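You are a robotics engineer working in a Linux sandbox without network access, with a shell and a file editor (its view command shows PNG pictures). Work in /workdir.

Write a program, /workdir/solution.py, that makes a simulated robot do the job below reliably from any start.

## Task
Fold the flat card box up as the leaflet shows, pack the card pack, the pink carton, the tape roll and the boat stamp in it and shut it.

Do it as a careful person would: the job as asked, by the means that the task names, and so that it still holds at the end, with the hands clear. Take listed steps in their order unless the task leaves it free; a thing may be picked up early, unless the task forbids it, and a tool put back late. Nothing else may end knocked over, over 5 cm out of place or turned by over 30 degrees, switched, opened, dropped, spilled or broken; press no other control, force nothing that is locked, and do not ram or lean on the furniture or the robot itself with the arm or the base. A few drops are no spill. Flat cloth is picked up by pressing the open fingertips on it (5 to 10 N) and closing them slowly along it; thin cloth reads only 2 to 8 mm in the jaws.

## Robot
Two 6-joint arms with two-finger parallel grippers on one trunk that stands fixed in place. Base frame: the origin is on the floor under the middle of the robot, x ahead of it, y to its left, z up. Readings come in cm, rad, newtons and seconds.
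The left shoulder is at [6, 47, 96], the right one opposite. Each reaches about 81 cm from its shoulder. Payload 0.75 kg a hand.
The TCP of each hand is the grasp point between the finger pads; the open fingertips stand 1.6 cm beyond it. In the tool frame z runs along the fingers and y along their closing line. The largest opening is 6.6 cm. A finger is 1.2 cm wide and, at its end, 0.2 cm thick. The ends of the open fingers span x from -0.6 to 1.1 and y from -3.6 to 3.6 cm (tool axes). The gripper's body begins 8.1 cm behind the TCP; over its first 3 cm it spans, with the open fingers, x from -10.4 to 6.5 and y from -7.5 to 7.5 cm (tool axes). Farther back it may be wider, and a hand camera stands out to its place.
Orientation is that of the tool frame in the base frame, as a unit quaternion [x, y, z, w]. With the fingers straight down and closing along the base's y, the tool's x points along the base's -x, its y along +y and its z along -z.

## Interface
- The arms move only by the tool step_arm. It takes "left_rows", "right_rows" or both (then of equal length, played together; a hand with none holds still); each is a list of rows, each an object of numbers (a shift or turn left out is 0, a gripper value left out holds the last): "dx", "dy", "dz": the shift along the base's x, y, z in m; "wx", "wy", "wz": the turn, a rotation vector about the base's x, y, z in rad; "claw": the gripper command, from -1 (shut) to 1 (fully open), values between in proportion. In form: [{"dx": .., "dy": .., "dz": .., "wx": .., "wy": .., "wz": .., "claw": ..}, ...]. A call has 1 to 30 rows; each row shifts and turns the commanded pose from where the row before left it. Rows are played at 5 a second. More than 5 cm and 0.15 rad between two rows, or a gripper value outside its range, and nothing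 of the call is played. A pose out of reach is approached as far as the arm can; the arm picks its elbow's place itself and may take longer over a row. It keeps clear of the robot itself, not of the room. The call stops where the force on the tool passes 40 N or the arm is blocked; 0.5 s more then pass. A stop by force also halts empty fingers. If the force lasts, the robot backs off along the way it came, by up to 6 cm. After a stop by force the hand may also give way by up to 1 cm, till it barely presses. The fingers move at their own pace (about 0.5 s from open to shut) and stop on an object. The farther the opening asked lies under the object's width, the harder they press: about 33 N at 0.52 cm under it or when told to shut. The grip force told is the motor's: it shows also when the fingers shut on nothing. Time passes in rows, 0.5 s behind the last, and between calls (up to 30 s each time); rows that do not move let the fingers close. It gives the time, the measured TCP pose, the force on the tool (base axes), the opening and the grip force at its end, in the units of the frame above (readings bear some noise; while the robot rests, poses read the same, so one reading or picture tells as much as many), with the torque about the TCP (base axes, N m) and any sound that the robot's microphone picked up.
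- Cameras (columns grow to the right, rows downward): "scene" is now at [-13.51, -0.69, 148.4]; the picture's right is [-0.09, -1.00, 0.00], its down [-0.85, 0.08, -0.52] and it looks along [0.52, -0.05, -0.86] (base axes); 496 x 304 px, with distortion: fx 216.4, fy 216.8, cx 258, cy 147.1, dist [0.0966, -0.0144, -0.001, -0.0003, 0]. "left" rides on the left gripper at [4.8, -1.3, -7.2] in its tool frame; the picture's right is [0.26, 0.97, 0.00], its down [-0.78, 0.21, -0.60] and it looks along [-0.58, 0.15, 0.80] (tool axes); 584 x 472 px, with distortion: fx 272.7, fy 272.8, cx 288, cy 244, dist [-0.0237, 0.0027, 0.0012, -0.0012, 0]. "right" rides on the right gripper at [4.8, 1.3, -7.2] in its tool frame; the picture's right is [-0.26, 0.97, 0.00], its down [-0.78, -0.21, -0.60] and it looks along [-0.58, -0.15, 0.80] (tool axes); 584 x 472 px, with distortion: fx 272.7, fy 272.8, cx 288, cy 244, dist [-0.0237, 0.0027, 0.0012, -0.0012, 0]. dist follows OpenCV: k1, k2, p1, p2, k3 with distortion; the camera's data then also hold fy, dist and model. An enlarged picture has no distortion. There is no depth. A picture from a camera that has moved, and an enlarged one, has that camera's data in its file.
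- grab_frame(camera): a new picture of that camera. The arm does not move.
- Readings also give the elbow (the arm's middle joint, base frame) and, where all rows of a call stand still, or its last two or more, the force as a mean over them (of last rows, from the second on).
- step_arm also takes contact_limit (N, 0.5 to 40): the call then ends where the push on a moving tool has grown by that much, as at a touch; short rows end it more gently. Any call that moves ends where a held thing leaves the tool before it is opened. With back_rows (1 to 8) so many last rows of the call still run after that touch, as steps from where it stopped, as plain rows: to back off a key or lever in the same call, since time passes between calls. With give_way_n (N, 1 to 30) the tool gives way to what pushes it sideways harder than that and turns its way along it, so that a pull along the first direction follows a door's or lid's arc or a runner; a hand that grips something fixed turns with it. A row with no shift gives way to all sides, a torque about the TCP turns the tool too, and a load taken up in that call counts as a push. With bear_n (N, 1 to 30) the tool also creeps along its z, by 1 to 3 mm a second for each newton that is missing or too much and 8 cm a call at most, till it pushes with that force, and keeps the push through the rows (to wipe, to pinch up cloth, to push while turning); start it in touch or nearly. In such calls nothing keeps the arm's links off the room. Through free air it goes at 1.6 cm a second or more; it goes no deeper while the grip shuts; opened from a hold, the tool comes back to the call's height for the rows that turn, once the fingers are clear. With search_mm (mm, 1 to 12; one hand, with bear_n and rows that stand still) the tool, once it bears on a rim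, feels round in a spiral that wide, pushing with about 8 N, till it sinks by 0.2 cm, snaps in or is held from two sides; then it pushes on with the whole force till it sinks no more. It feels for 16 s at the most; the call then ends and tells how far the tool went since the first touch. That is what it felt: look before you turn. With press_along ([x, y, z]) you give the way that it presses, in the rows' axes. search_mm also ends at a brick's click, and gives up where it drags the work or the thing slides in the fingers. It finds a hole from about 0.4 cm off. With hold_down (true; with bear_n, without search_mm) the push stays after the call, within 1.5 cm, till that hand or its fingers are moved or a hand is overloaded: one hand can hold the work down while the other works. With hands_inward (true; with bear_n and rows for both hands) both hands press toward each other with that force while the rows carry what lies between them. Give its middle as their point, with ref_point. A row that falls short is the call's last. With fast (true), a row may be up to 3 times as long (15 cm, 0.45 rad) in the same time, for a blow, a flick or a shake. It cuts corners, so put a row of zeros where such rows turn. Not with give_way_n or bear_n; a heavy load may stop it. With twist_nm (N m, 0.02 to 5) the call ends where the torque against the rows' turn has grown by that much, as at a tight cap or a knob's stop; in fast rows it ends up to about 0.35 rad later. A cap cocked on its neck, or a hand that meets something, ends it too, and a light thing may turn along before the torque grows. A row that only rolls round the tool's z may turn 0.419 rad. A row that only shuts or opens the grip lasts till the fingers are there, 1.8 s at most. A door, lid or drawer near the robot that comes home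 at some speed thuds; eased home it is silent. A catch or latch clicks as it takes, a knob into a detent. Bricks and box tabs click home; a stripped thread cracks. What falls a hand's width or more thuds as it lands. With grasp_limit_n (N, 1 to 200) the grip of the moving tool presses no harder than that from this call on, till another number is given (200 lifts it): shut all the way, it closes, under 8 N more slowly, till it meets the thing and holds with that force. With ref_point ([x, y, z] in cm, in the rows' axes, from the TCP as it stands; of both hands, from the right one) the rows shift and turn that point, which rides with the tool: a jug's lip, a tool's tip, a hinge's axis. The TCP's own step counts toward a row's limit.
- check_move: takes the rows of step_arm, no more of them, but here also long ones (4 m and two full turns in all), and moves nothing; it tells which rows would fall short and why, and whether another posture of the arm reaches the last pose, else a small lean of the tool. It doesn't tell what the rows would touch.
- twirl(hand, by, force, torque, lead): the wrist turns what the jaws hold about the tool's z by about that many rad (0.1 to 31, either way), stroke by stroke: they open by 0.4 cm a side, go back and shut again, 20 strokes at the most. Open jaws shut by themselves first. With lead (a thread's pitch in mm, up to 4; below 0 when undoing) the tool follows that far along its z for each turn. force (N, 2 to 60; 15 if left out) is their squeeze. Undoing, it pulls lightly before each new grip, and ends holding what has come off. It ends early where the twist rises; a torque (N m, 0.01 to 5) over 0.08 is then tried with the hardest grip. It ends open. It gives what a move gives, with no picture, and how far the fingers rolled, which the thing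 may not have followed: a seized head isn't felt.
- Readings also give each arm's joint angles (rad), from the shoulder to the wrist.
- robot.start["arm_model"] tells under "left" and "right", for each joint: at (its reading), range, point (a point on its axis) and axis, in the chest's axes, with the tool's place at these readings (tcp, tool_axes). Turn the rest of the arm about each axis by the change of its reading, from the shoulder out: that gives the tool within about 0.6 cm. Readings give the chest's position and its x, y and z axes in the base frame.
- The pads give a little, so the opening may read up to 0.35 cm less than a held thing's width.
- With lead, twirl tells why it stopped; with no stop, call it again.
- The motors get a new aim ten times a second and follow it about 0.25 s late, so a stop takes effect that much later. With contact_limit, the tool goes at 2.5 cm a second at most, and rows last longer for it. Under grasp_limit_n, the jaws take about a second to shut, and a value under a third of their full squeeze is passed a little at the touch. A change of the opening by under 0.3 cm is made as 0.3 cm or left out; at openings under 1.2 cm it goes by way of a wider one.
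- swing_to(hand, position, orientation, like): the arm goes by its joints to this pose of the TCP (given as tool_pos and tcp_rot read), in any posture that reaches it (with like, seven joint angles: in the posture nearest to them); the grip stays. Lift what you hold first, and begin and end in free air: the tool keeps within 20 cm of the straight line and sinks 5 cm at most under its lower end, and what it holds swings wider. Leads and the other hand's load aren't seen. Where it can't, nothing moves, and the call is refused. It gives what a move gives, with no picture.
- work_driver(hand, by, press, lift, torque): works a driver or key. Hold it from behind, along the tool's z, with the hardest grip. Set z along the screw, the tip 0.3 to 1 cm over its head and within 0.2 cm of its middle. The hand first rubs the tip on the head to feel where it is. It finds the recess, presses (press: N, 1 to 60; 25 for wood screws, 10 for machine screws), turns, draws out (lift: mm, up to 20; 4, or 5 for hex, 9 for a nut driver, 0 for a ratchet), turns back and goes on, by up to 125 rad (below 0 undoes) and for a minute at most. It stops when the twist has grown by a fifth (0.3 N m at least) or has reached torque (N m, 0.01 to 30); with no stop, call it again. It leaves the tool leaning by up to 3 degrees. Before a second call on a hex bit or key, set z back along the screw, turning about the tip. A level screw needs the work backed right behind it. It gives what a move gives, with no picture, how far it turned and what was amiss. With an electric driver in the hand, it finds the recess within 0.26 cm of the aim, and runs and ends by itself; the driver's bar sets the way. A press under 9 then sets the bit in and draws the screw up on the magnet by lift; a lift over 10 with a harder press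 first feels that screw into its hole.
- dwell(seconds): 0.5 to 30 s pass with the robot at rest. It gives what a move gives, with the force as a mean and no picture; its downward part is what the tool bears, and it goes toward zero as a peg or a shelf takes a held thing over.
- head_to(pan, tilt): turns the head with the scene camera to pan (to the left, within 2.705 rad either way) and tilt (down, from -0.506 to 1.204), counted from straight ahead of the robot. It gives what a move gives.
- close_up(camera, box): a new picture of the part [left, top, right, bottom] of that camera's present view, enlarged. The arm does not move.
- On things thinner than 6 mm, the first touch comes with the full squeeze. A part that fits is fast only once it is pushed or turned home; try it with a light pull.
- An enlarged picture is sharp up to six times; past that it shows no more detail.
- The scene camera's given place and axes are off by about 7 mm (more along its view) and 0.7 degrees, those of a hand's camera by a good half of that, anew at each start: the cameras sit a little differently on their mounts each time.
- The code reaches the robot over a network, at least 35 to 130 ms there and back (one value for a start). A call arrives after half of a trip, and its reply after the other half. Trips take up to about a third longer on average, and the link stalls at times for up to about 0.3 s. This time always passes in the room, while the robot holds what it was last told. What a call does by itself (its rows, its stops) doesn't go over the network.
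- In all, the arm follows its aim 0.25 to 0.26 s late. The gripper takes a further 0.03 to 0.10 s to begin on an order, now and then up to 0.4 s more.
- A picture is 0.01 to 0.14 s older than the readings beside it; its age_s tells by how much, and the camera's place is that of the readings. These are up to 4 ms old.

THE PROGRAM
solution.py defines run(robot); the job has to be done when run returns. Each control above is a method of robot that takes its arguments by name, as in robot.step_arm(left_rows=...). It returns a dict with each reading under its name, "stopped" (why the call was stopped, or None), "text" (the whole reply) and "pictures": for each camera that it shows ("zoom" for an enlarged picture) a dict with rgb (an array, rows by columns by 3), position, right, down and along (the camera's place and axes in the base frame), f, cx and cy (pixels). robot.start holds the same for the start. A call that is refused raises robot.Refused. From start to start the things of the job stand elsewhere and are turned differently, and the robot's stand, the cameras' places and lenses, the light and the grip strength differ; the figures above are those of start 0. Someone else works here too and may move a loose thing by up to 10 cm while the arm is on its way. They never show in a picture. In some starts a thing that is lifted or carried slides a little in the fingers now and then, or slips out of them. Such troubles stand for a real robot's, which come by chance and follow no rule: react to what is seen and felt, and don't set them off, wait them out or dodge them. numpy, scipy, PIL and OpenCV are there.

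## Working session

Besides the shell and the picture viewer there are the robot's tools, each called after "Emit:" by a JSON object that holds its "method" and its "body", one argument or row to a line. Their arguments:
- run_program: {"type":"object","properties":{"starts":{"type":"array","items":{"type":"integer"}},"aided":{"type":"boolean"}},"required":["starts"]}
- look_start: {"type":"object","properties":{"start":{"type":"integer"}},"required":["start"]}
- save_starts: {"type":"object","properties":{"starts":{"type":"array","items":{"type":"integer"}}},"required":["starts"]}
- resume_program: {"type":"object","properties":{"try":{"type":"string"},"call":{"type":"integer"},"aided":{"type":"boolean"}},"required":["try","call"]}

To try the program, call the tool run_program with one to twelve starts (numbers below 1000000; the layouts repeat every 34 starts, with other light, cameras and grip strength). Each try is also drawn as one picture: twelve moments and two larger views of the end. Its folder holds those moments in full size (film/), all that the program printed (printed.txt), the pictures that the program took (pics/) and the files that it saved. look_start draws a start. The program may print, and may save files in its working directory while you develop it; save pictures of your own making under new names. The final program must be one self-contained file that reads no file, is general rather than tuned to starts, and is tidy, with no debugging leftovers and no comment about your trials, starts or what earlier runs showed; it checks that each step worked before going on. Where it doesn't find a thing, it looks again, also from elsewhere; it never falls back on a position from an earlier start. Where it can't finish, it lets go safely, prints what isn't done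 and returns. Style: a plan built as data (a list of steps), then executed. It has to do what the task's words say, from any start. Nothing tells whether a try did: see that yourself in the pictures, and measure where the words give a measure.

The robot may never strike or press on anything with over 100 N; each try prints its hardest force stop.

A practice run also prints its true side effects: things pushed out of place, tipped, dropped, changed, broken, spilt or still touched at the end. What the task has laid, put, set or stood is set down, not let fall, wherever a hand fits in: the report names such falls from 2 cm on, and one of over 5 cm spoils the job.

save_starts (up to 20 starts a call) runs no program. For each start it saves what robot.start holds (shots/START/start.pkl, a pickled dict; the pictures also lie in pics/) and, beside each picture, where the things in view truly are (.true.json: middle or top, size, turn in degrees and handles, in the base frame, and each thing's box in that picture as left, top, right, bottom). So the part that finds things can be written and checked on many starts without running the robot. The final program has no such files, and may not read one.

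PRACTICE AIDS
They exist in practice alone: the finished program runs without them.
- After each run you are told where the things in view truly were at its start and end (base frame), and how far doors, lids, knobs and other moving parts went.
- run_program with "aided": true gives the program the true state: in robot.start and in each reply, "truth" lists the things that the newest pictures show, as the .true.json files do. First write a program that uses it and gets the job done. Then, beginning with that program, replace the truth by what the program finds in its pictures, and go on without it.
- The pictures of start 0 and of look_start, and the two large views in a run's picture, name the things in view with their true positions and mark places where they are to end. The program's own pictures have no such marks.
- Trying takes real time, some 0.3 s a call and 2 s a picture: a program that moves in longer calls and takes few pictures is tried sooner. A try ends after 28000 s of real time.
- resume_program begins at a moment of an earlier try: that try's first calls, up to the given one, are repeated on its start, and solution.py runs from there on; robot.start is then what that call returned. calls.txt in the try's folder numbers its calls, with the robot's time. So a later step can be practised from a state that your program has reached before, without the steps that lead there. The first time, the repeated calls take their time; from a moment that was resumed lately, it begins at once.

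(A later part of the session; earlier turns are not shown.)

Emit:
{"method": "run_program", "body": {
  "starts": [0],
  "aided": true
}}

```text
start 0: the program ran to its end; ended at 7 s after 10 calls; force stops 0; side effects: none; picture: runs/003_start0/film.png
truly, at the start (base frame, cm): flat card box middle [35.0, 12.6, 74.1], turned -33.0 degrees; card pack middle [58.3, -3.3, 75.7], turned -46.0 degrees; flat card box inside top [35.1, 12.7, 74.3], turned -33.0 degrees; pink carton middle [64.1, -10.2, 75.7], turned -57.0 degrees; tape roll middle [50.7, -9.1, 75.7], turned 130.0 degrees; boat stamp middle [56.2, -15.6, 75.7], turned -40.0 degrees; flat card box back wall middle [39.7, 20.0, 74.1], turned to -0.0 degrees (shut 90.0, open 0.0); flat card box right side middle [44.1, 6.7, 74.1], turned to 0.0 degrees (shut 90.0, open 0.0); flat card box right back ear middle [48.8, 14.1, 74.1], turned to 0.0 degrees (shut 90.0, open 0.0); flat card box front wall middle [30.2, 5.1, 74.1], turned to -0.0 degrees (shut 90.0, open 0.0); flat card box lid middle [44.2, 27.0, 74.1], turned to -0.0 degrees (shut 90.0, open 0.0); flat card box left side middle [25.9, 18.4, 74.1], turned to 0.0 degrees (shut 90.0, open 0.0); flat card box left back ear middle [30.6, 25.8, 74.1], turned to 0.0 degrees (shut 90.0, open 0.0); flat card box right front ear middle [39.2, -0.9, 74.1], turned to -0.0 degrees (shut 90.0, open 0.0); flat card box right lid wing middle [52.6, 22.0, 74.1], turned to 0.0 degrees (shut 90.0, open 0.0); flat card box wall top middle [28.9, 3.0, 74.1], turned to -0.0 degrees (shut 90.0, open 0.0)
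truly, at the end (base frame, cm): flat card box middle [35.0, 12.6, 74.1], turned -33.0 degrees; card pack middle [58.3, -3.3, 75.7], turned -46.0 degrees; flat card box inside top [35.1, 12.7, 74.3], turned -33.0 degrees; pink carton middle [64.1, -10.2, 75.7], turned -57.0 degrees; tape roll middle [50.7, -9.1, 75.7], turned 130.0 degrees; boat stamp middle [56.2, -15.6, 75.7], turned -40.0 degrees; striped hand towel middle [29.0, 66.1, 75.7], its own corners [[32.5, 55.5, 74.3], [21.1, 64.1, 74.1], [29.4, 71.5, 79.1], [36.8, 68.2, 74.1]], 36% lying open
truly, parts that move: flat card box back wall turns from 90 (shut) to 0 (open) degrees: -0 at the start, -0 to -0 on the way, -0 at the end; flat card box right side turns from 90 (shut) to 0 (open) degrees: 0 at the start, 0 to 0 on the way, 0 at the end; flat card box right back ear turns from 90 (shut) to 0 (open) degrees: 0 at the start, 0 to 0 on the way, 0 at the end; flat card box front wall turns from 90 (shut) to 0 (open) degrees: -0 at the start, -0 to -0 on the way, -0 at the end; flat card box lid turns from 90 (shut) to 0 (open) degrees: -0 at the start, -0 to -0 on the way, -0 at the end; flat card box left side turns from 90 (shut) to 0 (open) degrees: 0 at the start, 0 to 0 on the way, 0 at the end; flat card box left back ear turns from 90 (shut) to 0 (open) degrees: 0 at the start, 0 to 0 on the way, 0 at the end; flat card box right front ear turns from 90 (shut) to 0 (open) degrees: -0 at the start, -0 to -0 on the way, -0 at the end
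0, 0.0]}, {'name': 'flat card box right front ear', 'centre': [39.2, -0.9, 74.1], 'handles': [[37.7, -2.4, 74.1]], 'moves': 'turns', 'axis': [-0.84, 0.54, 0.0], 'pivot': [40.8, 1.4, 74.1], 'now': -0.0, 'shut_open': [90.0, 0.0]}, {'name': 'flat card box right lid wing', 'centre': [52.6, 22.0, 74.1], 'handles': [[54.1, 22.2, 74.1]], 'moves': 'turns', 'axis': [-0.54, -0.84, 0.0], 'pivot': [51.1, 22.6, 74.1], 'now': 0.0, 'shut_open': [90.0, 0.0]}, {'name': 'flat card box wall top', 'centre': [28.9, 3.0, 74.1], 'moves': 'turns', 'axis': [-0.84, 0.54, 0.0], 'pivot': [29.1, 3.3, 74.1], 'now': -0.0, 'shut_open': [90.0, 0.0]}]
time_s: 2.2
left_tool_pos: [30.4, 60.13, 114.53]
left_tcp_rot: [0.0, 1.0, -0.003, -0.005]
left_force: [6.2, 2.9, 4.3]
left_moment: [0.1, -0.22, 0.01]
left_gripper_width: 6.6
left_finger_force: 0.0
left_joint angles: [-0.494, -0.229, 0.0, 1.532, 0.0, 1.85, -0.494]
left_elbow: [5.09, 46.52, 126.6]
right_tool_pos: [25.39, -65.06, 99.49]
right_tcp_rot: [0.0, 1.0, 0.006, -0.008]
right_force: [-1.7, 1.1, -0.7]
right_moment: [-0.03, -0.11, 0.03]
right_gripper_width: 6.6
right_finger_force: 0.2
right_joint angles: [-0.749, -0.271, 0.0, 2.077, -0.003, 1.354, -0.749]
right_elbow: [4.31, -45.51, 126.52]
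chest position: [0.0, -0.01, 96.0]
chest axes: [[1.0, 0.0001, 0.0], [-0.0001, 1.0, 0.0], [0.0, 0.0, 1.0]]
head pan, tilt: [-0.094, 1.026]
taken
1.94 times; it has an f, cx and cy of its own dict_keys(['zoom']) {'position': array([-12.93,   4.76, 151.09]), 'right': array([ 0.5231, -0.8523,  0.    ]), 'down': array([-0.5492, -0.3371, -0.7647]), 'along': array([ 0.6517,  0.4   , -0.6444]), 'f': 418.8, 'cx': 262.8, 'cy': 146.9, 'age_s': 0.025, 'rgb': (305, 496, 3)}
time_s: 7.0
left_tool_pos: [30.21, 60.03, 112.51]
left_tcp_rot: [0.0, 1.0, -0.004, -0.009]
left_force: [6.4, 3.0, 4.6]
left_moment: [-0.1, 0.15, 0.01]
left_gripper_width: 6.6
left_finger_force: 0.1
left_joint angles: [-0.494, -0.244, 0.0, 1.616, 0.0, 1.791, -0.494]
left_elbow: [4.71, 46.29, 126.51]
right_tool_pos: [25.4, -65.06, 99.5]
right_tcp_rot: [0.0, 1.0, 0.006, -0.008]
right_force: [-1.2, 1.1, -1.2]
right_moment: [-0.03, -0.08, -0.02]
right_gripper_width: 6.6
right_finger_force: 0.1
right_joint angles: [-0.749, -0.269, 0.0, 2.077, -0.003, 1.354, -0.749]
right_elbow: [4.4, -45.51, 126.51]
left joints allow a turn about the tool's z of: [2.443, -3.491]
chest position: [0.0, -0.01, 96.0]
chest axes: [[1.0, 0.0, 0.0], [0.0, 1.0, 0.0], [0.0, 0.0, 1.0]]
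head pan, tilt: [0.271, 0.97] dict_keys([])
```

```bash
cd /workdir; ls -R runs/003_start0; cat runs/003_start0/calls.txt
```

```text
runs/003_start0:
calls.txt
film
film.png
pics
printed.txt
solution.py

runs/003_start0/film:
00_0s.png
01_0s.png
02_4s.png
03_4s.png
04_4s.png
05_4s.png
06_5s.png
07_5s.png
08_5s.png
09_5s.png
10_7s.png
11_7s.png

runs/003_start0/pics:
000_left.json
000_left.png
000_right.json
000_right.png
000_scene.json
000_scene.png
003_scene.json
003_scene.png
005_scene.json
005_scene.png
006_zoom.json
006_zoom.png
008_zoom.json
008_zoom.png
009_zoom.json
009_zoom.png
1 2.2 s swing_to
2 3.5 s head_to
3 3.6 s grab_frame
4 4.8 s head_to
5 4.8 s grab_frame
6 4.9 s close_up
7 6.1 s head_to
8 6.2 s close_up
9 6.2 s close_up
10 7.0 s step_arm
```

View /workdir/runs/003_start0/pics/006_zoom.png

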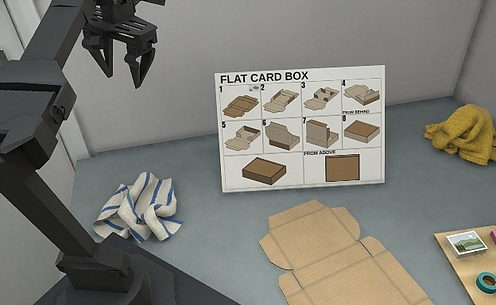

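View /workdir/runs/003_start0/pics/008_zoom.png

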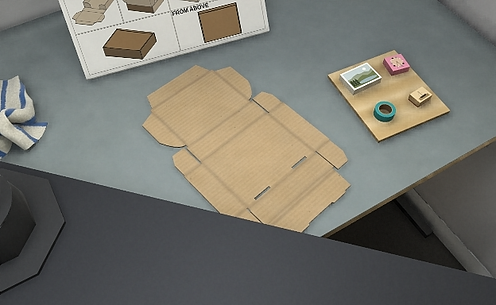

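View /workdir/runs/003_start0/film.png

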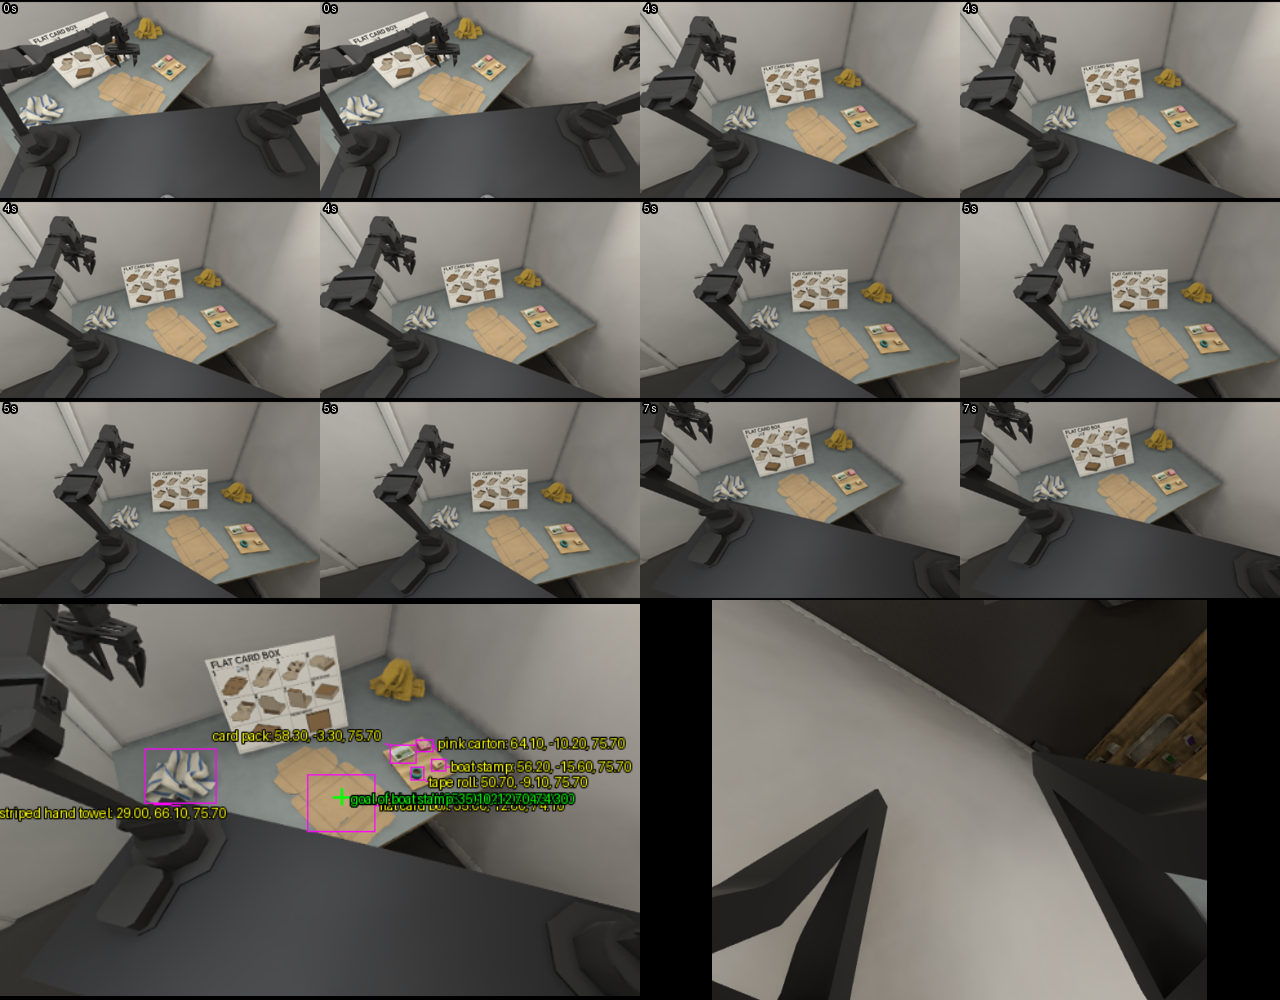

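```bash
cd /workdir; cat > solution.py <<'EOF'
import numpy as np
from scipy.spatial.transform import Rotation as Rot

def cam_pose(pos, target, up=np.array([0,0,1.])):
    a=np.array(target,float)-pos; a/=np.linalg.norm(a)
    r=np.cross(a,up); r/=np.linalg.norm(r); d=np.cross(a,r)
    return np.stack([r,d,a],1)
CL=np.array([[0.26,0.97,0],[-0.78,0.21,-0.60],[-0.58,0.15,0.80]]).T
def run(robot):
    r = robot.swing_to(hand='left', position=[30, 60, 115], orientation=[0,1,0,0])
    r = robot.head_to(pan=0.55, tilt=0.7)
    r = robot.close_up(camera='scene', box=[232,88,298,138])
    r = robot.close_up(camera='scene', box=[232,88,266,124])
    r = robot.close_up(camera='scene', box=[264,88,298,124])
    # hand camera facing the leaflet
    d=np.array([0.707,0.707,0])
    # tool z points to the leaflet, tool x up
    z=d*np.cos(0.25)-np.array([0,0,1])*np.sin(0.25)
    y=np.cross(z,[0,0,1.]); y/=np.linalg.norm(y)
    x=np.cross(y,z)
    R=np.stack([x,y,z],1)
    for p,zz in (([38,28,108],None),):
        try:
            r = robot.swing_to(hand='left', position=p, orientation=list(Rot.from_matrix(R).as_quat()))
        except robot.Refused as e:
            print(e)
        print(r['text'])
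        r = robot.grab_frame(camera='left')
    # overhead view of the blank
    for p in ([38,20,100],[44,14,104]):
        r = robot.swing_to(hand='left', position=p, orientation=list((Rot.from_euler('z',-0.58+np.pi/2*0)*Rot.from_euler('y',0.5)*Rot.from_quat([0,1,0,0])).as_quat()))
        print(r['text'])
        r = robot.grab_frame(camera='left')
EOF
```

```text
(no output)
```

Emit:
{"method": "run_program", "body": {
  "starts": [0],
  "aided": true
}}

```text
start 0: the program crashed; ended at 9 s after 10 calls; force stops 0; side effects: none; picture: runs/004_start0/film.png
truly, at the start (base frame, cm): flat card box middle [35.0, 12.6, 74.1], turned -33.0 degrees; card pack middle [58.3, -3.3, 75.7], turned -46.0 degrees; flat card box inside top [35.1, 12.7, 74.3], turned -33.0 degrees; pink carton middle [64.1, -10.2, 75.7], turned -57.0 degrees; tape roll middle [50.7, -9.1, 75.7], turned 130.0 degrees; boat stamp middle [56.2, -15.6, 75.7], turned -40.0 degrees; flat card box back wall middle [39.7, 20.0, 74.1], turned to -0.0 degrees (shut 90.0, open 0.0); flat card box right side middle [44.1, 6.7, 74.1], turned to 0.0 degrees (shut 90.0, open 0.0); flat card box right back ear middle [48.8, 14.1, 74.1], turned to 0.0 degrees (shut 90.0, open 0.0); flat card box front wall middle [30.2, 5.1, 74.1], turned to -0.0 degrees (shut 90.0, open 0.0); flat card box lid middle [44.2, 27.0, 74.1], turned to -0.0 degrees (shut 90.0, open 0.0); flat card box left side middle [25.9, 18.4, 74.1], turned to 0.0 degrees (shut 90.0, open 0.0); flat card box left back ear middle [30.6, 25.8, 74.1], turned to 0.0 degrees (shut 90.0, open 0.0); flat card box right front ear middle [39.2, -0.9, 74.1], turned to -0.0 degrees (shut 90.0, open 0.0); flat card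 box right lid wing middle [52.6, 22.0, 74.1], turned to 0.0 degrees (shut 90.0, open 0.0); flat card box wall top middle [28.9, 3.0, 74.1], turned to -0.0 degrees (shut 90.0, open 0.0)
truly, at the end (base frame, cm): flat card box middle [35.0, 12.6, 74.1], turned -33.0 degrees; card pack middle [58.3, -3.3, 75.7], turned -46.0 degrees; flat card box inside top [35.1, 12.7, 74.3], turned -33.0 degrees; pink carton middle [64.1, -10.2, 75.7], turned -57.0 degrees; tape roll middle [50.7, -9.1, 75.7], turned 130.0 degrees; boat stamp middle [56.2, -15.6, 75.7], turned -40.0 degrees; flat card box back wall middle [39.7, 20.0, 74.1], turned to -0.0 degrees (shut 90.0, open 0.0); flat card box lid middle [44.2, 27.0, 74.1], turned to -0.0 degrees (shut 90.0, open 0.0); flat card box left back ear middle [30.6, 25.8, 74.1], turned to 0.0 degrees (shut 90.0, open 0.0); flat card box right back ear middle [48.8, 14.1, 74.1], turned to 0.0 degrees (shut 90.0, open 0.0); flat card box left side middle [25.9, 18.4, 74.1], turned to 0.0 degrees (shut 90.0, open 0.0); flat card box left lid wing middle [36.1, 32.5, 74.1], turned to 0.0 degrees (shut 90.0, open 0.0); flat card box right lid wing middle [52.6, 22.0, 74.1], turned to 0.0 degrees (shut 90.0, open 0.0); flat card box right side middle [44.1, 6.7, 74.1], turned to 0.0 degrees (shut 90.0, open 0.0); flat card box lid flap middle [48.4, 33.6, 74.1], turned to 0.0 degrees (shut 90.0, open 0.0); flat card box front wall middle [30.2, 5.1, 74.1], turned to -0.0 degrees (shut 90.0, open 0.0)
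truly, parts that move: flat card box back wall turns from 90 (shut) to 0 (open) degrees: -0 at the start, -0 to -0 on the way, -0 at the end; flat card box right side turns from 90 (shut) to 0 (open) degrees: 0 at the start, 0 to 0 on the way, 0 at the end; flat card box right back ear turns from 90 (shut) to 0 (open) degrees: 0 at the start, 0 to 0 on the way, 0 at the end; flat card box front wall turns from 90 (shut) to 0 (open) degrees: -0 at the start, -0 to -0 on the way, -0 at the end; flat card box lid turns from 90 (shut) to 0 (open) degrees: -0 at the start, -0 to -0 on the way, -0 at the end; flat card box left side turns from 90 (shut) to 0 (open) degrees: 0 at the start, 0 to 0 on the way, 0 at the end; flat card box left back ear turns from 90 (shut) to 0 (open) degrees: 0 at the start, 0 to 0 on the way, 0 at the end; flat card box right front ear turns from 90 (shut) to 0 (open) degrees: -0 at the start, -0 to -0 on the way, -0 at the end
time_s: 6.4
left_tool_pos: [37.95, 28.1, 107.77]
left_tcp_rot: [0.731, 0.305, 0.563, -0.237]
left_force: [-0.2, 0.0, 2.1]
left_moment: [0.02, 0.07, 0.26]
left_gripper_width: 6.6
left_finger_force: 0.0
left_joint angles: [1.058, 0.138, 0.0, 1.847, -1.22, 1.716, -1.098]
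left_elbow: [10.92, 38.31, 124.91]
right_tool_pos: [25.39, -65.07, 99.5]
right_tcp_rot: [0.0, 1.0, 0.006, -0.008]
right_force: [-0.4, -0.1, -0.5]
right_moment: [-0.02, -0.08, -0.02]
right_gripper_width: 6.6
right_finger_force: 0.1
right_joint angles: [-0.749, -0.269, 0.0, 2.077, -0.003, 1.354, -0.749]
right_elbow: [4.31, -45.51, 126.52]
chest position: [0.0, -0.01, 96.0]
chest axes: [[1.0, 0.0, 0.0], [0.0, 1.0, 0.0], [0.0, 0.0, 1.0]]
head pan, tilt: [0.548, 0.698]
time_s: 8.6
left_tool_pos: [37.87, 20.09, 99.37]
left_tcp_rot: [0.277, 0.927, 0.075, -0.243]
left_force: [-9.5, 7.7, -2.8]
left_moment: [-0.09, -0.22, 0.0]
left_gripper_width: 6.6
left_finger_force: 0.0
left_joint angles: [0.681, 0.585, 0.0, 1.019, 0.049, 2.051, 0.11]
left_elbow: [22.7, 33.49, 117.71]
right_tool_pos: [25.4, -65.07, 99.51]
right_tcp_rot: [0.0, 1.0, 0.006, -0.008]
right_force: [-1.6, 0.8, -0.7]
right_moment: [0.0, -0.1, -0.01]
right_gripper_width: 6.6
right_finger_force: 0.0
right_joint angles: [-0.747, -0.269, 0.0, 2.077, -0.003, 1.354, -0.749]
right_elbow: [4.39, -45.49, 126.5]
chest position: [0.0, -0.01, 96.0]
chest axes: [[1.0, 0.0, 0.0], [0.0, 1.0, 0.0], [0.0, 0.0, 1.0]]
head pan, tilt: [0.548, 0.698]
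Traceback (most recent call last):
  File "solution.py", line 31, in run
    r = robot.swing_to(hand='left', position=p, orientation=list((Rot.from_euler('z',-0.58+np.pi/2*0)*Rot.from_euler('y',0.5)*Rot.from_quat([0,1,0,0])).as_quat()))
Refused: it found no way there; nothing moved
```

```bash
cd /workdir; ls runs/004_start0/pics; python3 -c "
from PIL import Image
import glob
for f in sorted(glob.glob('runs/004_start0/pics/*zoom.png')): print(f, Image.open(f).size)
im=Image.open('runs/004_start0/pics/003_zoom.png'); im.resize((im.width*3,im.height*3),Image.LANCZOS).save('tmp/a.png')
"
```

```text
000_left.json
000_left.png
000_right.json
000_right.png
000_scene.json
000_scene.png
003_zoom.json
003_zoom.png
004_zoom.json
004_zoom.png
005_zoom.json
005_zoom.png
008_left.json
008_left.png
010_left.json
010_left.png
runs/004_start0/pics/003_zoom.png (496, 305)
runs/004_start0/pics/004_zoom.png (496, 305)
runs/004_start0/pics/005_zoom.png (496, 305)
```

View /workdir/tmp/a.png

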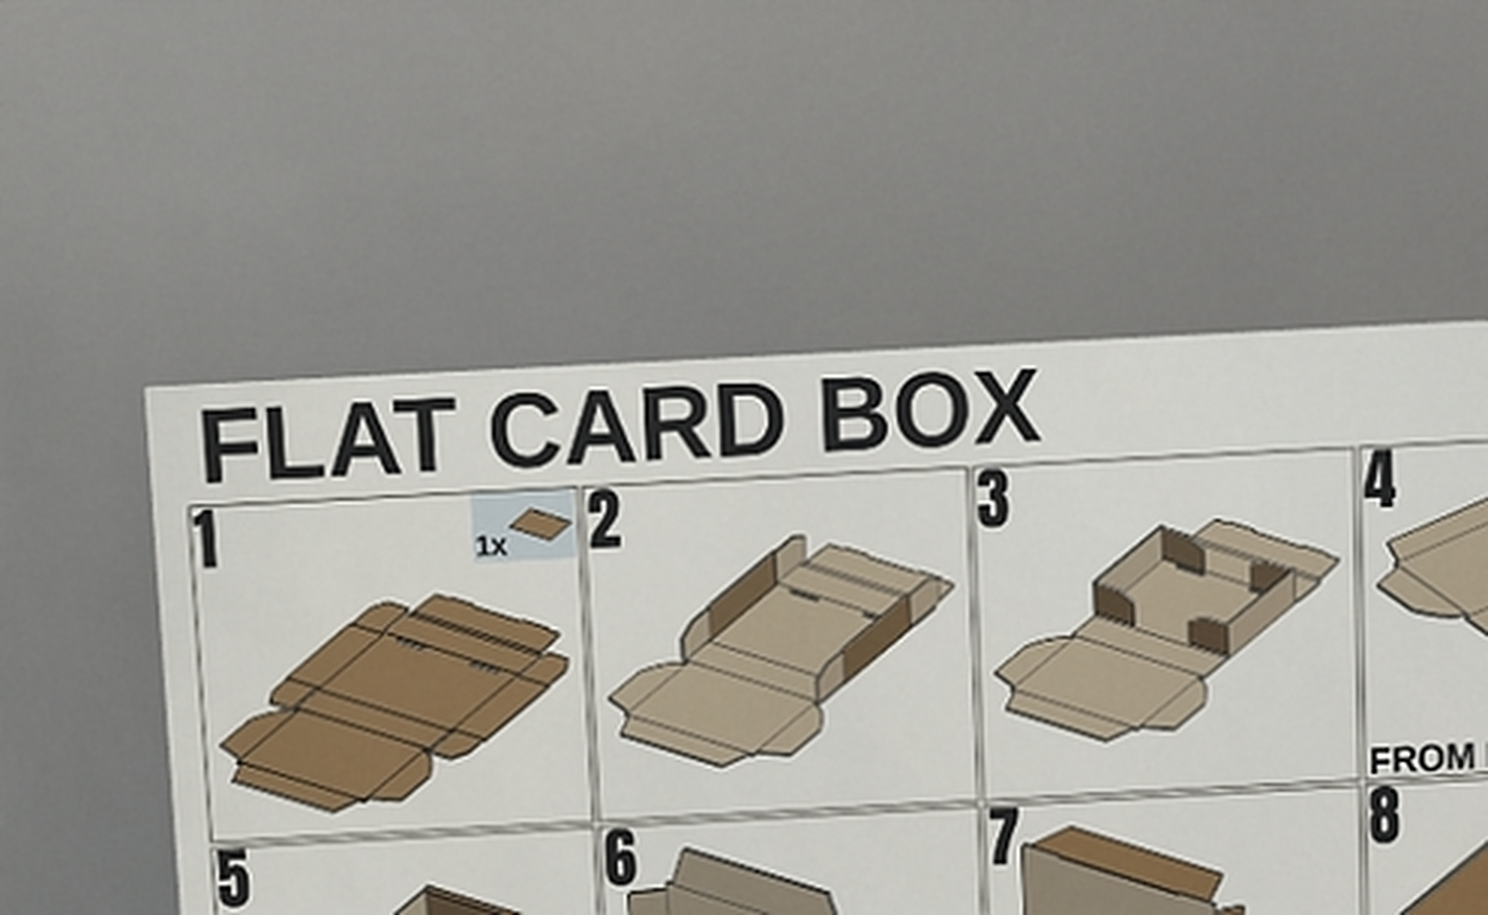

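View /workdir/runs/004_start0/pics/007_left.png

```text
The path /workdir/runs/004_start0/pics/007_left.png does not exist. Please provide a valid path.
```

View /workdir/runs/004_start0/pics/009_left.png

```text
The path /workdir/runs/004_start0/pics/009_left.png does not exist. Please provide a valid path.
```

```bash
cd /workdir; cat > solution.py <<'EOF'
import numpy as np
from scipy.spatial.transform import Rotation as Rot

def run(robot):
    r = robot.swing_to(hand='left', position=[30, 60, 115], orientation=[0,1,0,0])
    r = robot.head_to(pan=0.55, tilt=0.7)
    r = robot.close_up(camera='scene', box=[238,104,320,154])
    r = robot.close_up(camera='scene', box=[238,124,320,174])
    d=np.array([0.707,0.707,0])
    z=d*np.cos(-0.05)-np.array([0,0,1])*np.sin(-0.05)
    y=np.cross(z,[0,0,1.]); y/=np.linalg.norm(y)
    x=np.cross(y,z)
    R=np.stack([x,y,z],1)
    r = robot.swing_to(hand='left', position=[44,33,103], orientation=list(Rot.from_matrix(R).as_quat()))
    r = robot.grab_frame(camera='left')
    for b in ([140,40,300,170],[290,40,450,170],[140,140,300,270],[290,140,450,270]):
        robot.close_up(camera='left', box=b)
    r = robot.swing_to(hand='left', position=[38,16,98], orientation=list((Rot.from_euler('z',-0.58)*Rot.from_euler('y',-0.35)*Rot.from_quat([0,1,0,0])).as_quat()))
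    r = robot.grab_frame(camera='left')
    r = robot.swing_to(hand='left', position=[36,14,98], orientation=list((Rot.from_euler('z',-0.58+np.pi)*Rot.from_euler('y',0.3)*Rot.from_quat([0,1,0,0])).as_quat()))
    r = robot.grab_frame(camera='left')
    print(r['text'])
EOF
```

```text
(no output)
```

Emit:
{"method": "run_program", "body": {
  "starts": [0],
  "aided": true
}}

```text
start 0: the program ran to its end; ended at 12 s after 14 calls; force stops 0; side effects: none; picture: runs/005_start0/film.png
truly, at the start (base frame, cm): flat card box middle [35.0, 12.6, 74.1], turned -33.0 degrees; card pack middle [58.3, -3.3, 75.7], turned -46.0 degrees; flat card box inside top [35.1, 12.7, 74.3], turned -33.0 degrees; pink carton middle [64.1, -10.2, 75.7], turned -57.0 degrees; tape roll middle [50.7, -9.1, 75.7], turned 130.0 degrees; boat stamp middle [56.2, -15.6, 75.7], turned -40.0 degrees; flat card box back wall middle [39.7, 20.0, 74.1], turned to -0.0 degrees (shut 90.0, open 0.0); flat card box right side middle [44.1, 6.7, 74.1], turned to 0.0 degrees (shut 90.0, open 0.0); flat card box right back ear middle [48.8, 14.1, 74.1], turned to 0.0 degrees (shut 90.0, open 0.0); flat card box front wall middle [30.2, 5.1, 74.1], turned to -0.0 degrees (shut 90.0, open 0.0); flat card box lid middle [44.2, 27.0, 74.1], turned to -0.0 degrees (shut 90.0, open 0.0); flat card box left side middle [25.9, 18.4, 74.1], turned to 0.0 degrees (shut 90.0, open 0.0); flat card box left back ear middle [30.6, 25.8, 74.1], turned to 0.0 degrees (shut 90.0, open 0.0); flat card box right front ear middle [39.2, -0.9, 74.1], turned to -0.0 degrees (shut 90.0, open 0.0); flat card box right lid wing middle [52.6, 22.0, 74.1], turned to 0.0 degrees (shut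 90.0, open 0.0); flat card box wall top middle [28.9, 3.0, 74.1], turned to -0.0 degrees (shut 90.0, open 0.0)
truly, at the end (base frame, cm): flat card box middle [35.0, 12.6, 74.1], turned -33.0 degrees; card pack middle [58.3, -3.3, 75.7], turned -46.0 degrees; flat card box inside top [35.1, 12.7, 74.3], turned -33.0 degrees; pink carton middle [64.1, -10.2, 75.7], turned -57.0 degrees; tape roll middle [50.7, -9.1, 75.7], turned 130.0 degrees; boat stamp middle [56.2, -15.6, 75.7], turned -40.0 degrees; flat card box back wall middle [39.7, 20.0, 74.1], turned to -0.0 degrees (shut 90.0, open 0.0); flat card box front wall middle [30.2, 5.1, 74.1], turned to -0.0 degrees (shut 90.0, open 0.0); flat card box left side middle [25.9, 18.4, 74.1], turned to 0.0 degrees (shut 90.0, open 0.0); flat card box right side middle [44.1, 6.7, 74.1], turned to 0.0 degrees (shut 90.0, open 0.0); flat card box left back ear middle [30.6, 25.8, 74.1], turned to 0.0 degrees (shut 90.0, open 0.0); flat card box right back ear middle [48.8, 14.1, 74.1], turned to 0.0 degrees (shut 90.0, open 0.0); flat card box wall top middle [28.9, 3.0, 74.1], turned to -0.0 degrees (shut 90.0, open 0.0); flat card box lid middle [44.2, 27.0, 74.1], turned to -0.0 degrees (shut 90.0, open 0.0); flat card box left front ear middle [21.0, 10.8, 74.1], turned to -0.0 degrees (shut 90.0, open 0.0); flat card box right front ear middle [39.2, -0.9, 74.1], turned to -0.0 degrees (shut 90.0, open 0.0)
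truly, parts that move: flat card box back wall turns from 90 (shut) to 0 (open) degrees: -0 at the start, -0 to -0 on the way, -0 at the end; flat card box right side turns from 90 (shut) to 0 (open) degrees: 0 at the start, 0 to 0 on the way, 0 at the end; flat card box right back ear turns from 90 (shut) to 0 (open) degrees: 0 at the start, 0 to 0 on the way, 0 at the end; flat card box front wall turns from 90 (shut) to 0 (open) degrees: -0 at the start, -0 to -0 on the way, -0 at the end; flat card box lid turns from 90 (shut) to 0 (open) degrees: -0 at the start, -0 to -0 on the way, -0 at the end; flat card box left side turns from 90 (shut) to 0 (open) degrees: 0 at the start, 0 to 0 on the way, 0 at the end; flat card box left back ear turns from 90 (shut) to 0 (open) degrees: 0 at the start, 0 to 0 on the way, 0 at the end; flat card box right front ear turns from 90 (shut) to 0 (open) degrees: -0 at the start, -0 to -0 on the way, -0 at the end
taken
```

View /workdir/runs/004_start0/pics/010_left.png

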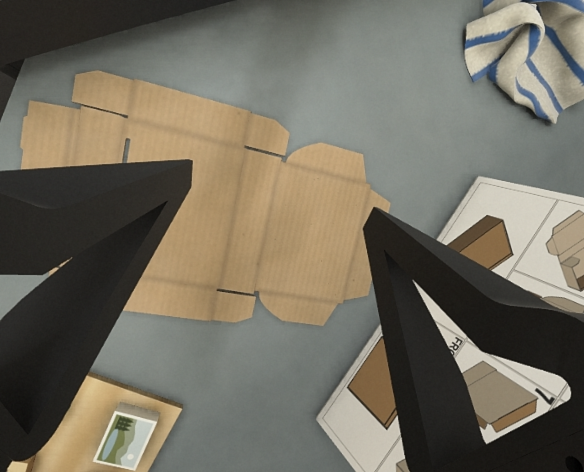

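```bash
cd /workdir; ls runs/005_start0/pics/*.png; python3 -c "
from PIL import Image
a=[Image.open(f'runs/005_start0/pics/{n}_zoom.png') for n in ['003','004']]
W=Image.new('RGB',(496*3,305*3))
W.paste(a[1].resize((496*3,305*3),Image.LANCZOS),(0,0)); W.save('tmp/a.png')
import glob
fs=sorted(glob.glob('runs/005_start0/pics/*left.png'))[1:]
W=Image.new('RGB',(584*3,472))
for i,f in enumerate(fs): W.paste(Image.open(f),(584*i,0))
W.save('tmp/b.png')
"
```

```text
runs/005_start0/pics/000_left.png
runs/005_start0/pics/000_right.png
runs/005_start0/pics/000_scene.png
runs/005_start0/pics/003_zoom.png
runs/005_start0/pics/004_zoom.png
runs/005_start0/pics/007_left.png
runs/005_start0/pics/008_zoom.png
runs/005_start0/pics/009_zoom.png
runs/005_start0/pics/010_zoom.png
runs/005_start0/pics/011_zoom.png
runs/005_start0/pics/013_left.png
runs/005_start0/pics/016_left.png
```

View /workdir/tmp/a.png

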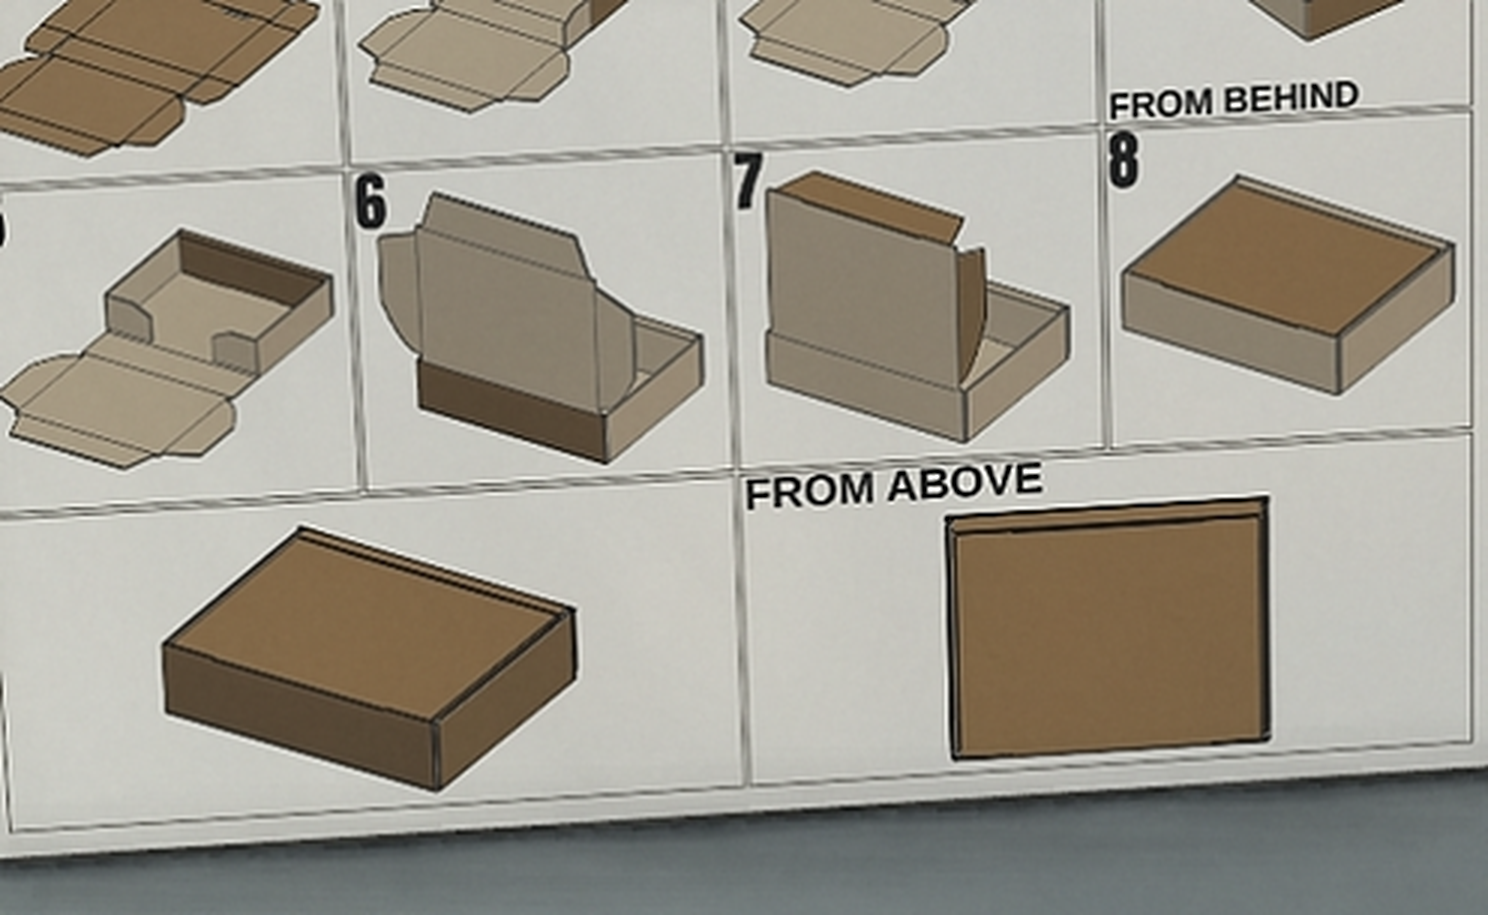

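View /workdir/tmp/b.png

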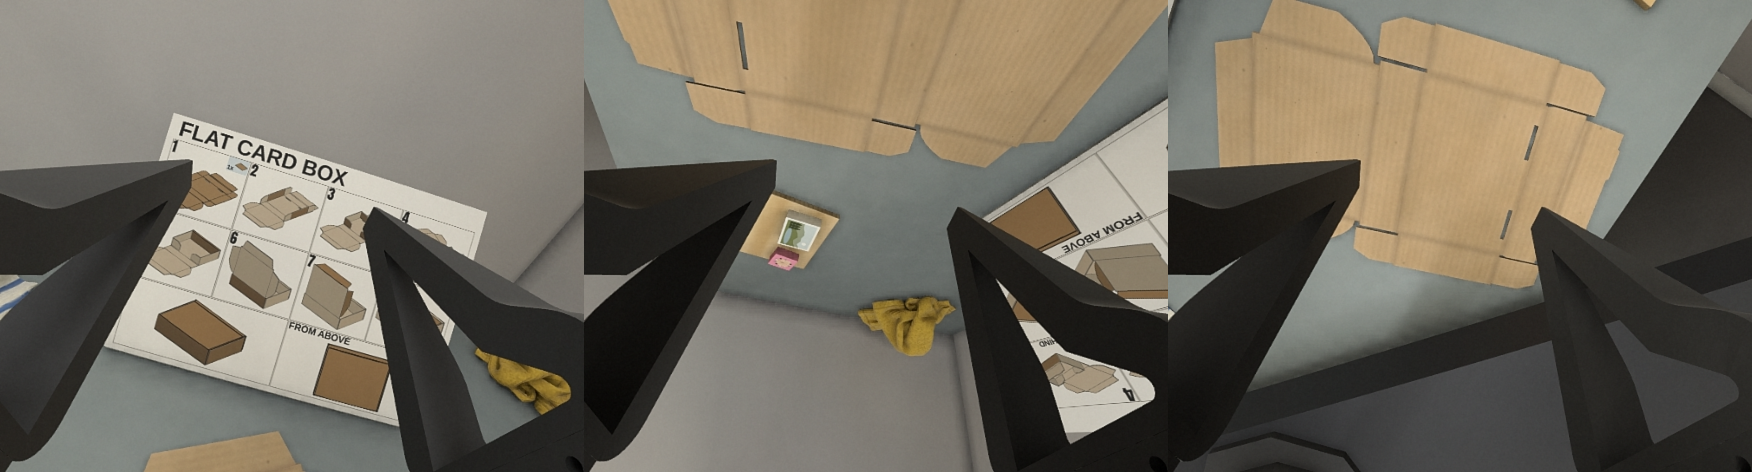

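```bash
cd /workdir; cat > tmp/geo.py <<'EOF'
import json,numpy as np,collections
A=collections.defaultdict(list)
for i in range(34):
    T={}
    for c in ['scene','left','right']:
        for t in json.load(open(f'shots/{i}/pics/000_{c}.true.json'))['things']: T[t['name']]=t
    b=T['flat card box']; c=np.array(b['centre'])
    l=np.array(T['flat card box lid']['centre'])-c
    yaw=np.arctan2(l[1],l[0])-np.pi/2
    R=np.array([[np.cos(yaw),np.sin(yaw),0],[-np.sin(yaw),np.cos(yaw),0],[0,0,1]])
    for n,t in T.items():
        if n.startswith('flat card box '):
            for k in ['centre','pivot','top']:
                if k in t: A[n,k].append(R@(np.array(t[k])-c))
            if 'handles' in t: A[n,'h'].append(R@(np.array(t['handles'][0])-c))
            if 'axis' in t: A[n,'ax'].append(R@np.array(t['axis']))
        if n=='goods board': print(i,t)
for k in sorted(A): print(k,len(A[k]),np.round(np.mean(A[k],0),2))
EOF
python3 tmp/geo.py
cat > solution.py <<'EOF'
import numpy as np
from scipy.spatial.transform import Rotation as Rot

def run(robot):
    r = robot.swing_to(hand='left', position=[30, 60, 115], orientation=[0,1,0,0])
    r = robot.head_to(pan=0.55, tilt=0.7)
    r = robot.close_up(camera='scene', box=[270,104,335,144])
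    r = robot.swing_to(hand='left', position=[36,14,98], orientation=list((Rot.from_euler('z',-0.58+np.pi)*Rot.from_euler('y',0.3)*Rot.from_quat([0,1,0,0])).as_quat()))
    r = robot.step_arm(left_rows=[{'claw':-1}]*3)
    r = robot.grab_frame(camera='left')
    print(r.get('truth'))
    for b in ([20,0,320,240],[250,0,550,240],[150,60,450,300]):
        robot.close_up(camera='left', box=b)
    r = robot.swing_to(hand='left', position=[30, 60, 115], orientation=[0,1,0,0])
    r = robot.head_to(pan=0.3, tilt=0.95)
    for b in ([205,105,290,157],[215,135,300,187],[225,160,310,212]):
        robot.close_up(camera='scene', box=b)
    # show the gripper to the head
    r = robot.head_to(pan=0.0, tilt=0.5)
    a=np.array([np.cos(.5),0,-np.sin(.5)])
    z=np.array([0,1.,0]); y=np.cross(a,z); x=np.cross(y,z)
    R=np.stack([x,y,z],1)
    for k in range(3):
        Rk=R@Rot.from_euler('z',[0,np.pi/2,np.pi][k]).as_matrix()
        try:
            r = robot.swing_to(hand='right', position=[32,8,125], orientation=list(Rot.from_matrix(Rk).as_quat()))
        except robot.Refused as e: print(e)
        print(r['right_tool_pos'],r['right_tcp_rot'])
        robot.close_up(camera='scene', box=[200,95,370,200])
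        robot.close_up(camera='scene', box=[205,122,287,172])
        if k==0:
            robot.step_arm(right_rows=[{'claw':-1}]*3)
            robot.close_up(camera='scene', box=[205,122,287,172])
EOF
```

```text
Traceback (most recent call last):
  File "/workdir/tmp/geo.py", line 8, in <module>
    l=np.array(T['flat card box lid']['centre'])-c
               ~^^^^^^^^^^^^^^^^^^^^^
KeyError: 'flat card box lid'
```

Emit:
{"method": "run_program", "body": {
  "starts": [0],
  "aided": true
}}

```text
start 0: the program ran to its end; ended at 24 s after 26 calls; force stops 0; side effects: none; picture: runs/006_start0/film.png
truly, at the start (base frame, cm): flat card box middle [35.0, 12.6, 74.1], turned -33.0 degrees; card pack middle [58.3, -3.3, 75.7], turned -46.0 degrees; flat card box inside top [35.1, 12.7, 74.3], turned -33.0 degrees; pink carton middle [64.1, -10.2, 75.7], turned -57.0 degrees; tape roll middle [50.7, -9.1, 75.7], turned 130.0 degrees; boat stamp middle [56.2, -15.6, 75.7], turned -40.0 degrees; flat card box back wall middle [39.7, 20.0, 74.1], turned to -0.0 degrees (shut 90.0, open 0.0); flat card box right side middle [44.1, 6.7, 74.1], turned to 0.0 degrees (shut 90.0, open 0.0); flat card box right back ear middle [48.8, 14.1, 74.1], turned to 0.0 degrees (shut 90.0, open 0.0); flat card box front wall middle [30.2, 5.1, 74.1], turned to -0.0 degrees (shut 90.0, open 0.0); flat card box lid middle [44.2, 27.0, 74.1], turned to -0.0 degrees (shut 90.0, open 0.0); flat card box left side middle [25.9, 18.4, 74.1], turned to 0.0 degrees (shut 90.0, open 0.0); flat card box left back ear middle [30.6, 25.8, 74.1], turned to 0.0 degrees (shut 90.0, open 0.0); flat card box right front ear middle [39.2, -0.9, 74.1], turned to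 -0.0 degrees (shut 90.0, open 0.0); flat card box right lid wing middle [52.6, 22.0, 74.1], turned to 0.0 degrees (shut 90.0, open 0.0); flat card box wall top middle [28.9, 3.0, 74.1], turned to -0.0 degrees (shut 90.0, open 0.0)
truly, at the end (base frame, cm): flat card box middle [35.0, 12.6, 74.1], turned -33.0 degrees; card pack middle [58.3, -3.3, 75.7], turned -46.0 degrees; flat card box inside top [35.1, 12.7, 74.3], turned -33.0 degrees; pink carton middle [64.1, -10.2, 75.7], turned -57.0 degrees; tape roll middle [50.7, -9.1, 75.7], turned 130.0 degrees; boat stamp middle [56.2, -15.6, 75.7], turned -40.0 degrees; striped hand towel middle [29.0, 66.1, 75.7], its own corners [[32.5, 55.5, 74.3], [21.1, 64.1, 74.1], [29.4, 71.5, 79.1], [36.8, 68.2, 74.1]], 36% lying open
truly, parts that move: flat card box back wall turns from 90 (shut) to 0 (open) degrees: -0 at the start, -0 to -0 on the way, -0 at the end; flat card box right side turns from 90 (shut) to 0 (open) degrees: 0 at the start, 0 to 0 on the way, 0 at the end; flat card box right back ear turns from 90 (shut) to 0 (open) degrees: 0 at the start, 0 to 0 on the way, 0 at the end; flat card box front wall turns from 90 (shut) to 0 (open) degrees: -0 at the start, -0 to -0 on the way, -0 at the end; flat card box lid turns from 90 (shut) to 0 (open) degrees: -0 at the start, -0 to -0 on the way, -0 at the end; flat card box left side turns from 90 (shut) to 0 (open) degrees: 0 at the start, 0 to 0 on the way, 0 at the end; flat card box left back ear turns from 90 (shut) to 0 (open) degrees: 0 at the start, 0 to 0 on the way, 0 at the end; flat card box right front ear turns from 90 (shut) to 0 (open) degrees: -0 at the start, -0 to -0 on the way, -0 at the end
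{'name': 'pink carton', 'centre': [64.1, -10.2, 75.7], 'size': [4.0, 4.0, 1.6], 'yaw': -57.0, 'tilt': 0, 'foot_top_z': [74.9, 76.5]}, {'name': 'tape roll', 'centre': [50.7, -9.1, 75.7], 'size': [4.0, 4.0, 1.6], 'yaw': 130.0, 'tilt': 0, 'foot_top_z': [74.9, 76.5]}, {'name': 'boat stamp', 'centre': [56.2, -15.6, 75.7], 'size': [3.6, 2.8, 1.7], 'yaw': -40.0, 'tilt': 0, 'foot_top_z': [74.9, 76.6]}, {'name': 'flat card box back wall', 'centre': [39.7, 20.0, 74.1], 'moves': 'turns', 'axis': [0.84, -0.54, 0.0], 'pivot': [38.6, 18.2, 74.1], 'now': -0.0, 'shut_open': [90.0, 0.0]}, {'name': 'flat card box right side', 'centre': [44.1, 6.7, 74.1], 'moves': 'turns', 'axis': [-0.54, -0.84, 0.0], 'pivot': [42.3, 7.9, 74.1], 'now': 0.0, 'shut_open': [90.0, 0.0]}, {'name': 'flat card box front wall', 'centre': [30.2, 5.1, 74.1], 'moves': 'turns', 'axis': [-0.84, 0.54, 0.0], 'pivot': [31.4, 7.0, 74.1], 'now': -0.0, 'shut_open': [90.0, 0.0]}, {'name': 'flat card box left side', 'centre': [25.9, 18.4, 74.1], 'moves': 'turns', 'axis': [0.54, 0.84, 0.0], 'pivot': [27.7, 17.2, 74.1], 'now': 0.0, 'shut_open': [90.0, 0.0]}, {'name': 'flat card box right back ear', 'centre': [48.8, 14.1, 74.1], 'handles': [[49.4, 15.9, 74.1]], 'moves': 'turns', 'axis': [0.84, -0.54, 0.0], 'pivot': [47.6, 12.0, 74.1], 'now': 0.0, 'shut_open': [90.0, 0.0]}, {'name': 'flat card box left back ear', 'centre': [30.6, 25.8, 74.1], 'handles': [[32.3, 26.8, 74.1]], 'moves': 'turns', 'axis': [0.84, -0.54, 0.0], 'pivot': [29.2, 23.8, 74.1], 'now': 0.0, 'shut_open': [90.0, 0.0]}, {'name': 'flat card box wall top', 'centre': [28.9, 3.0, 74.1], 'moves': 'turns', 'axis': [-0.84, 0.54, 0.0], 'pivot': [29.1, 3.3, 74.1], 'now': -0.0, 'shut_open': [90.0, 0.0]}, {'name': 'flat card box lid', 'centre': [44.2, 27.0, 74.1], 'moves': 'turns',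 'axis': [0.84, -0.54, 0.0], 'pivot': [40.9, 21.8, 74.1], 'now': -0.0, 'shut_open': [90.0, 0.0]}, {'name': 'flat card box right front ear', 'centre': [39.2, -0.9, 74.1], 'handles': [[37.7, -2.4, 74.1]], 'moves': 'turns', 'axis': [-0.84, 0.54, 0.0], 'pivot': [40.8, 1.4, 74.1], 'now': -0.0, 'shut_open': [90.0, 0.0]}, {'name': 'flat card box left front ear', 'centre': [21.0, 10.8, 74.1], 'handles': [[20.7, 8.5, 74.1]], 'moves': 'turns', 'axis': [-0.84, 0.54, 0.0], 'pivot': [22.4, 13.1, 74.1], 'now': -0.0, 'shut_open': [90.0, 0.0]}]
[32.02, 8.15, 123.82] [0.179, 0.693, 0.676, -0.175]
[32.06, 8.19, 123.93] [0.614, 0.364, 0.356, -0.603]
[32.13, 8.22, 123.93] [0.69, -0.181, -0.178, -0.678]
```

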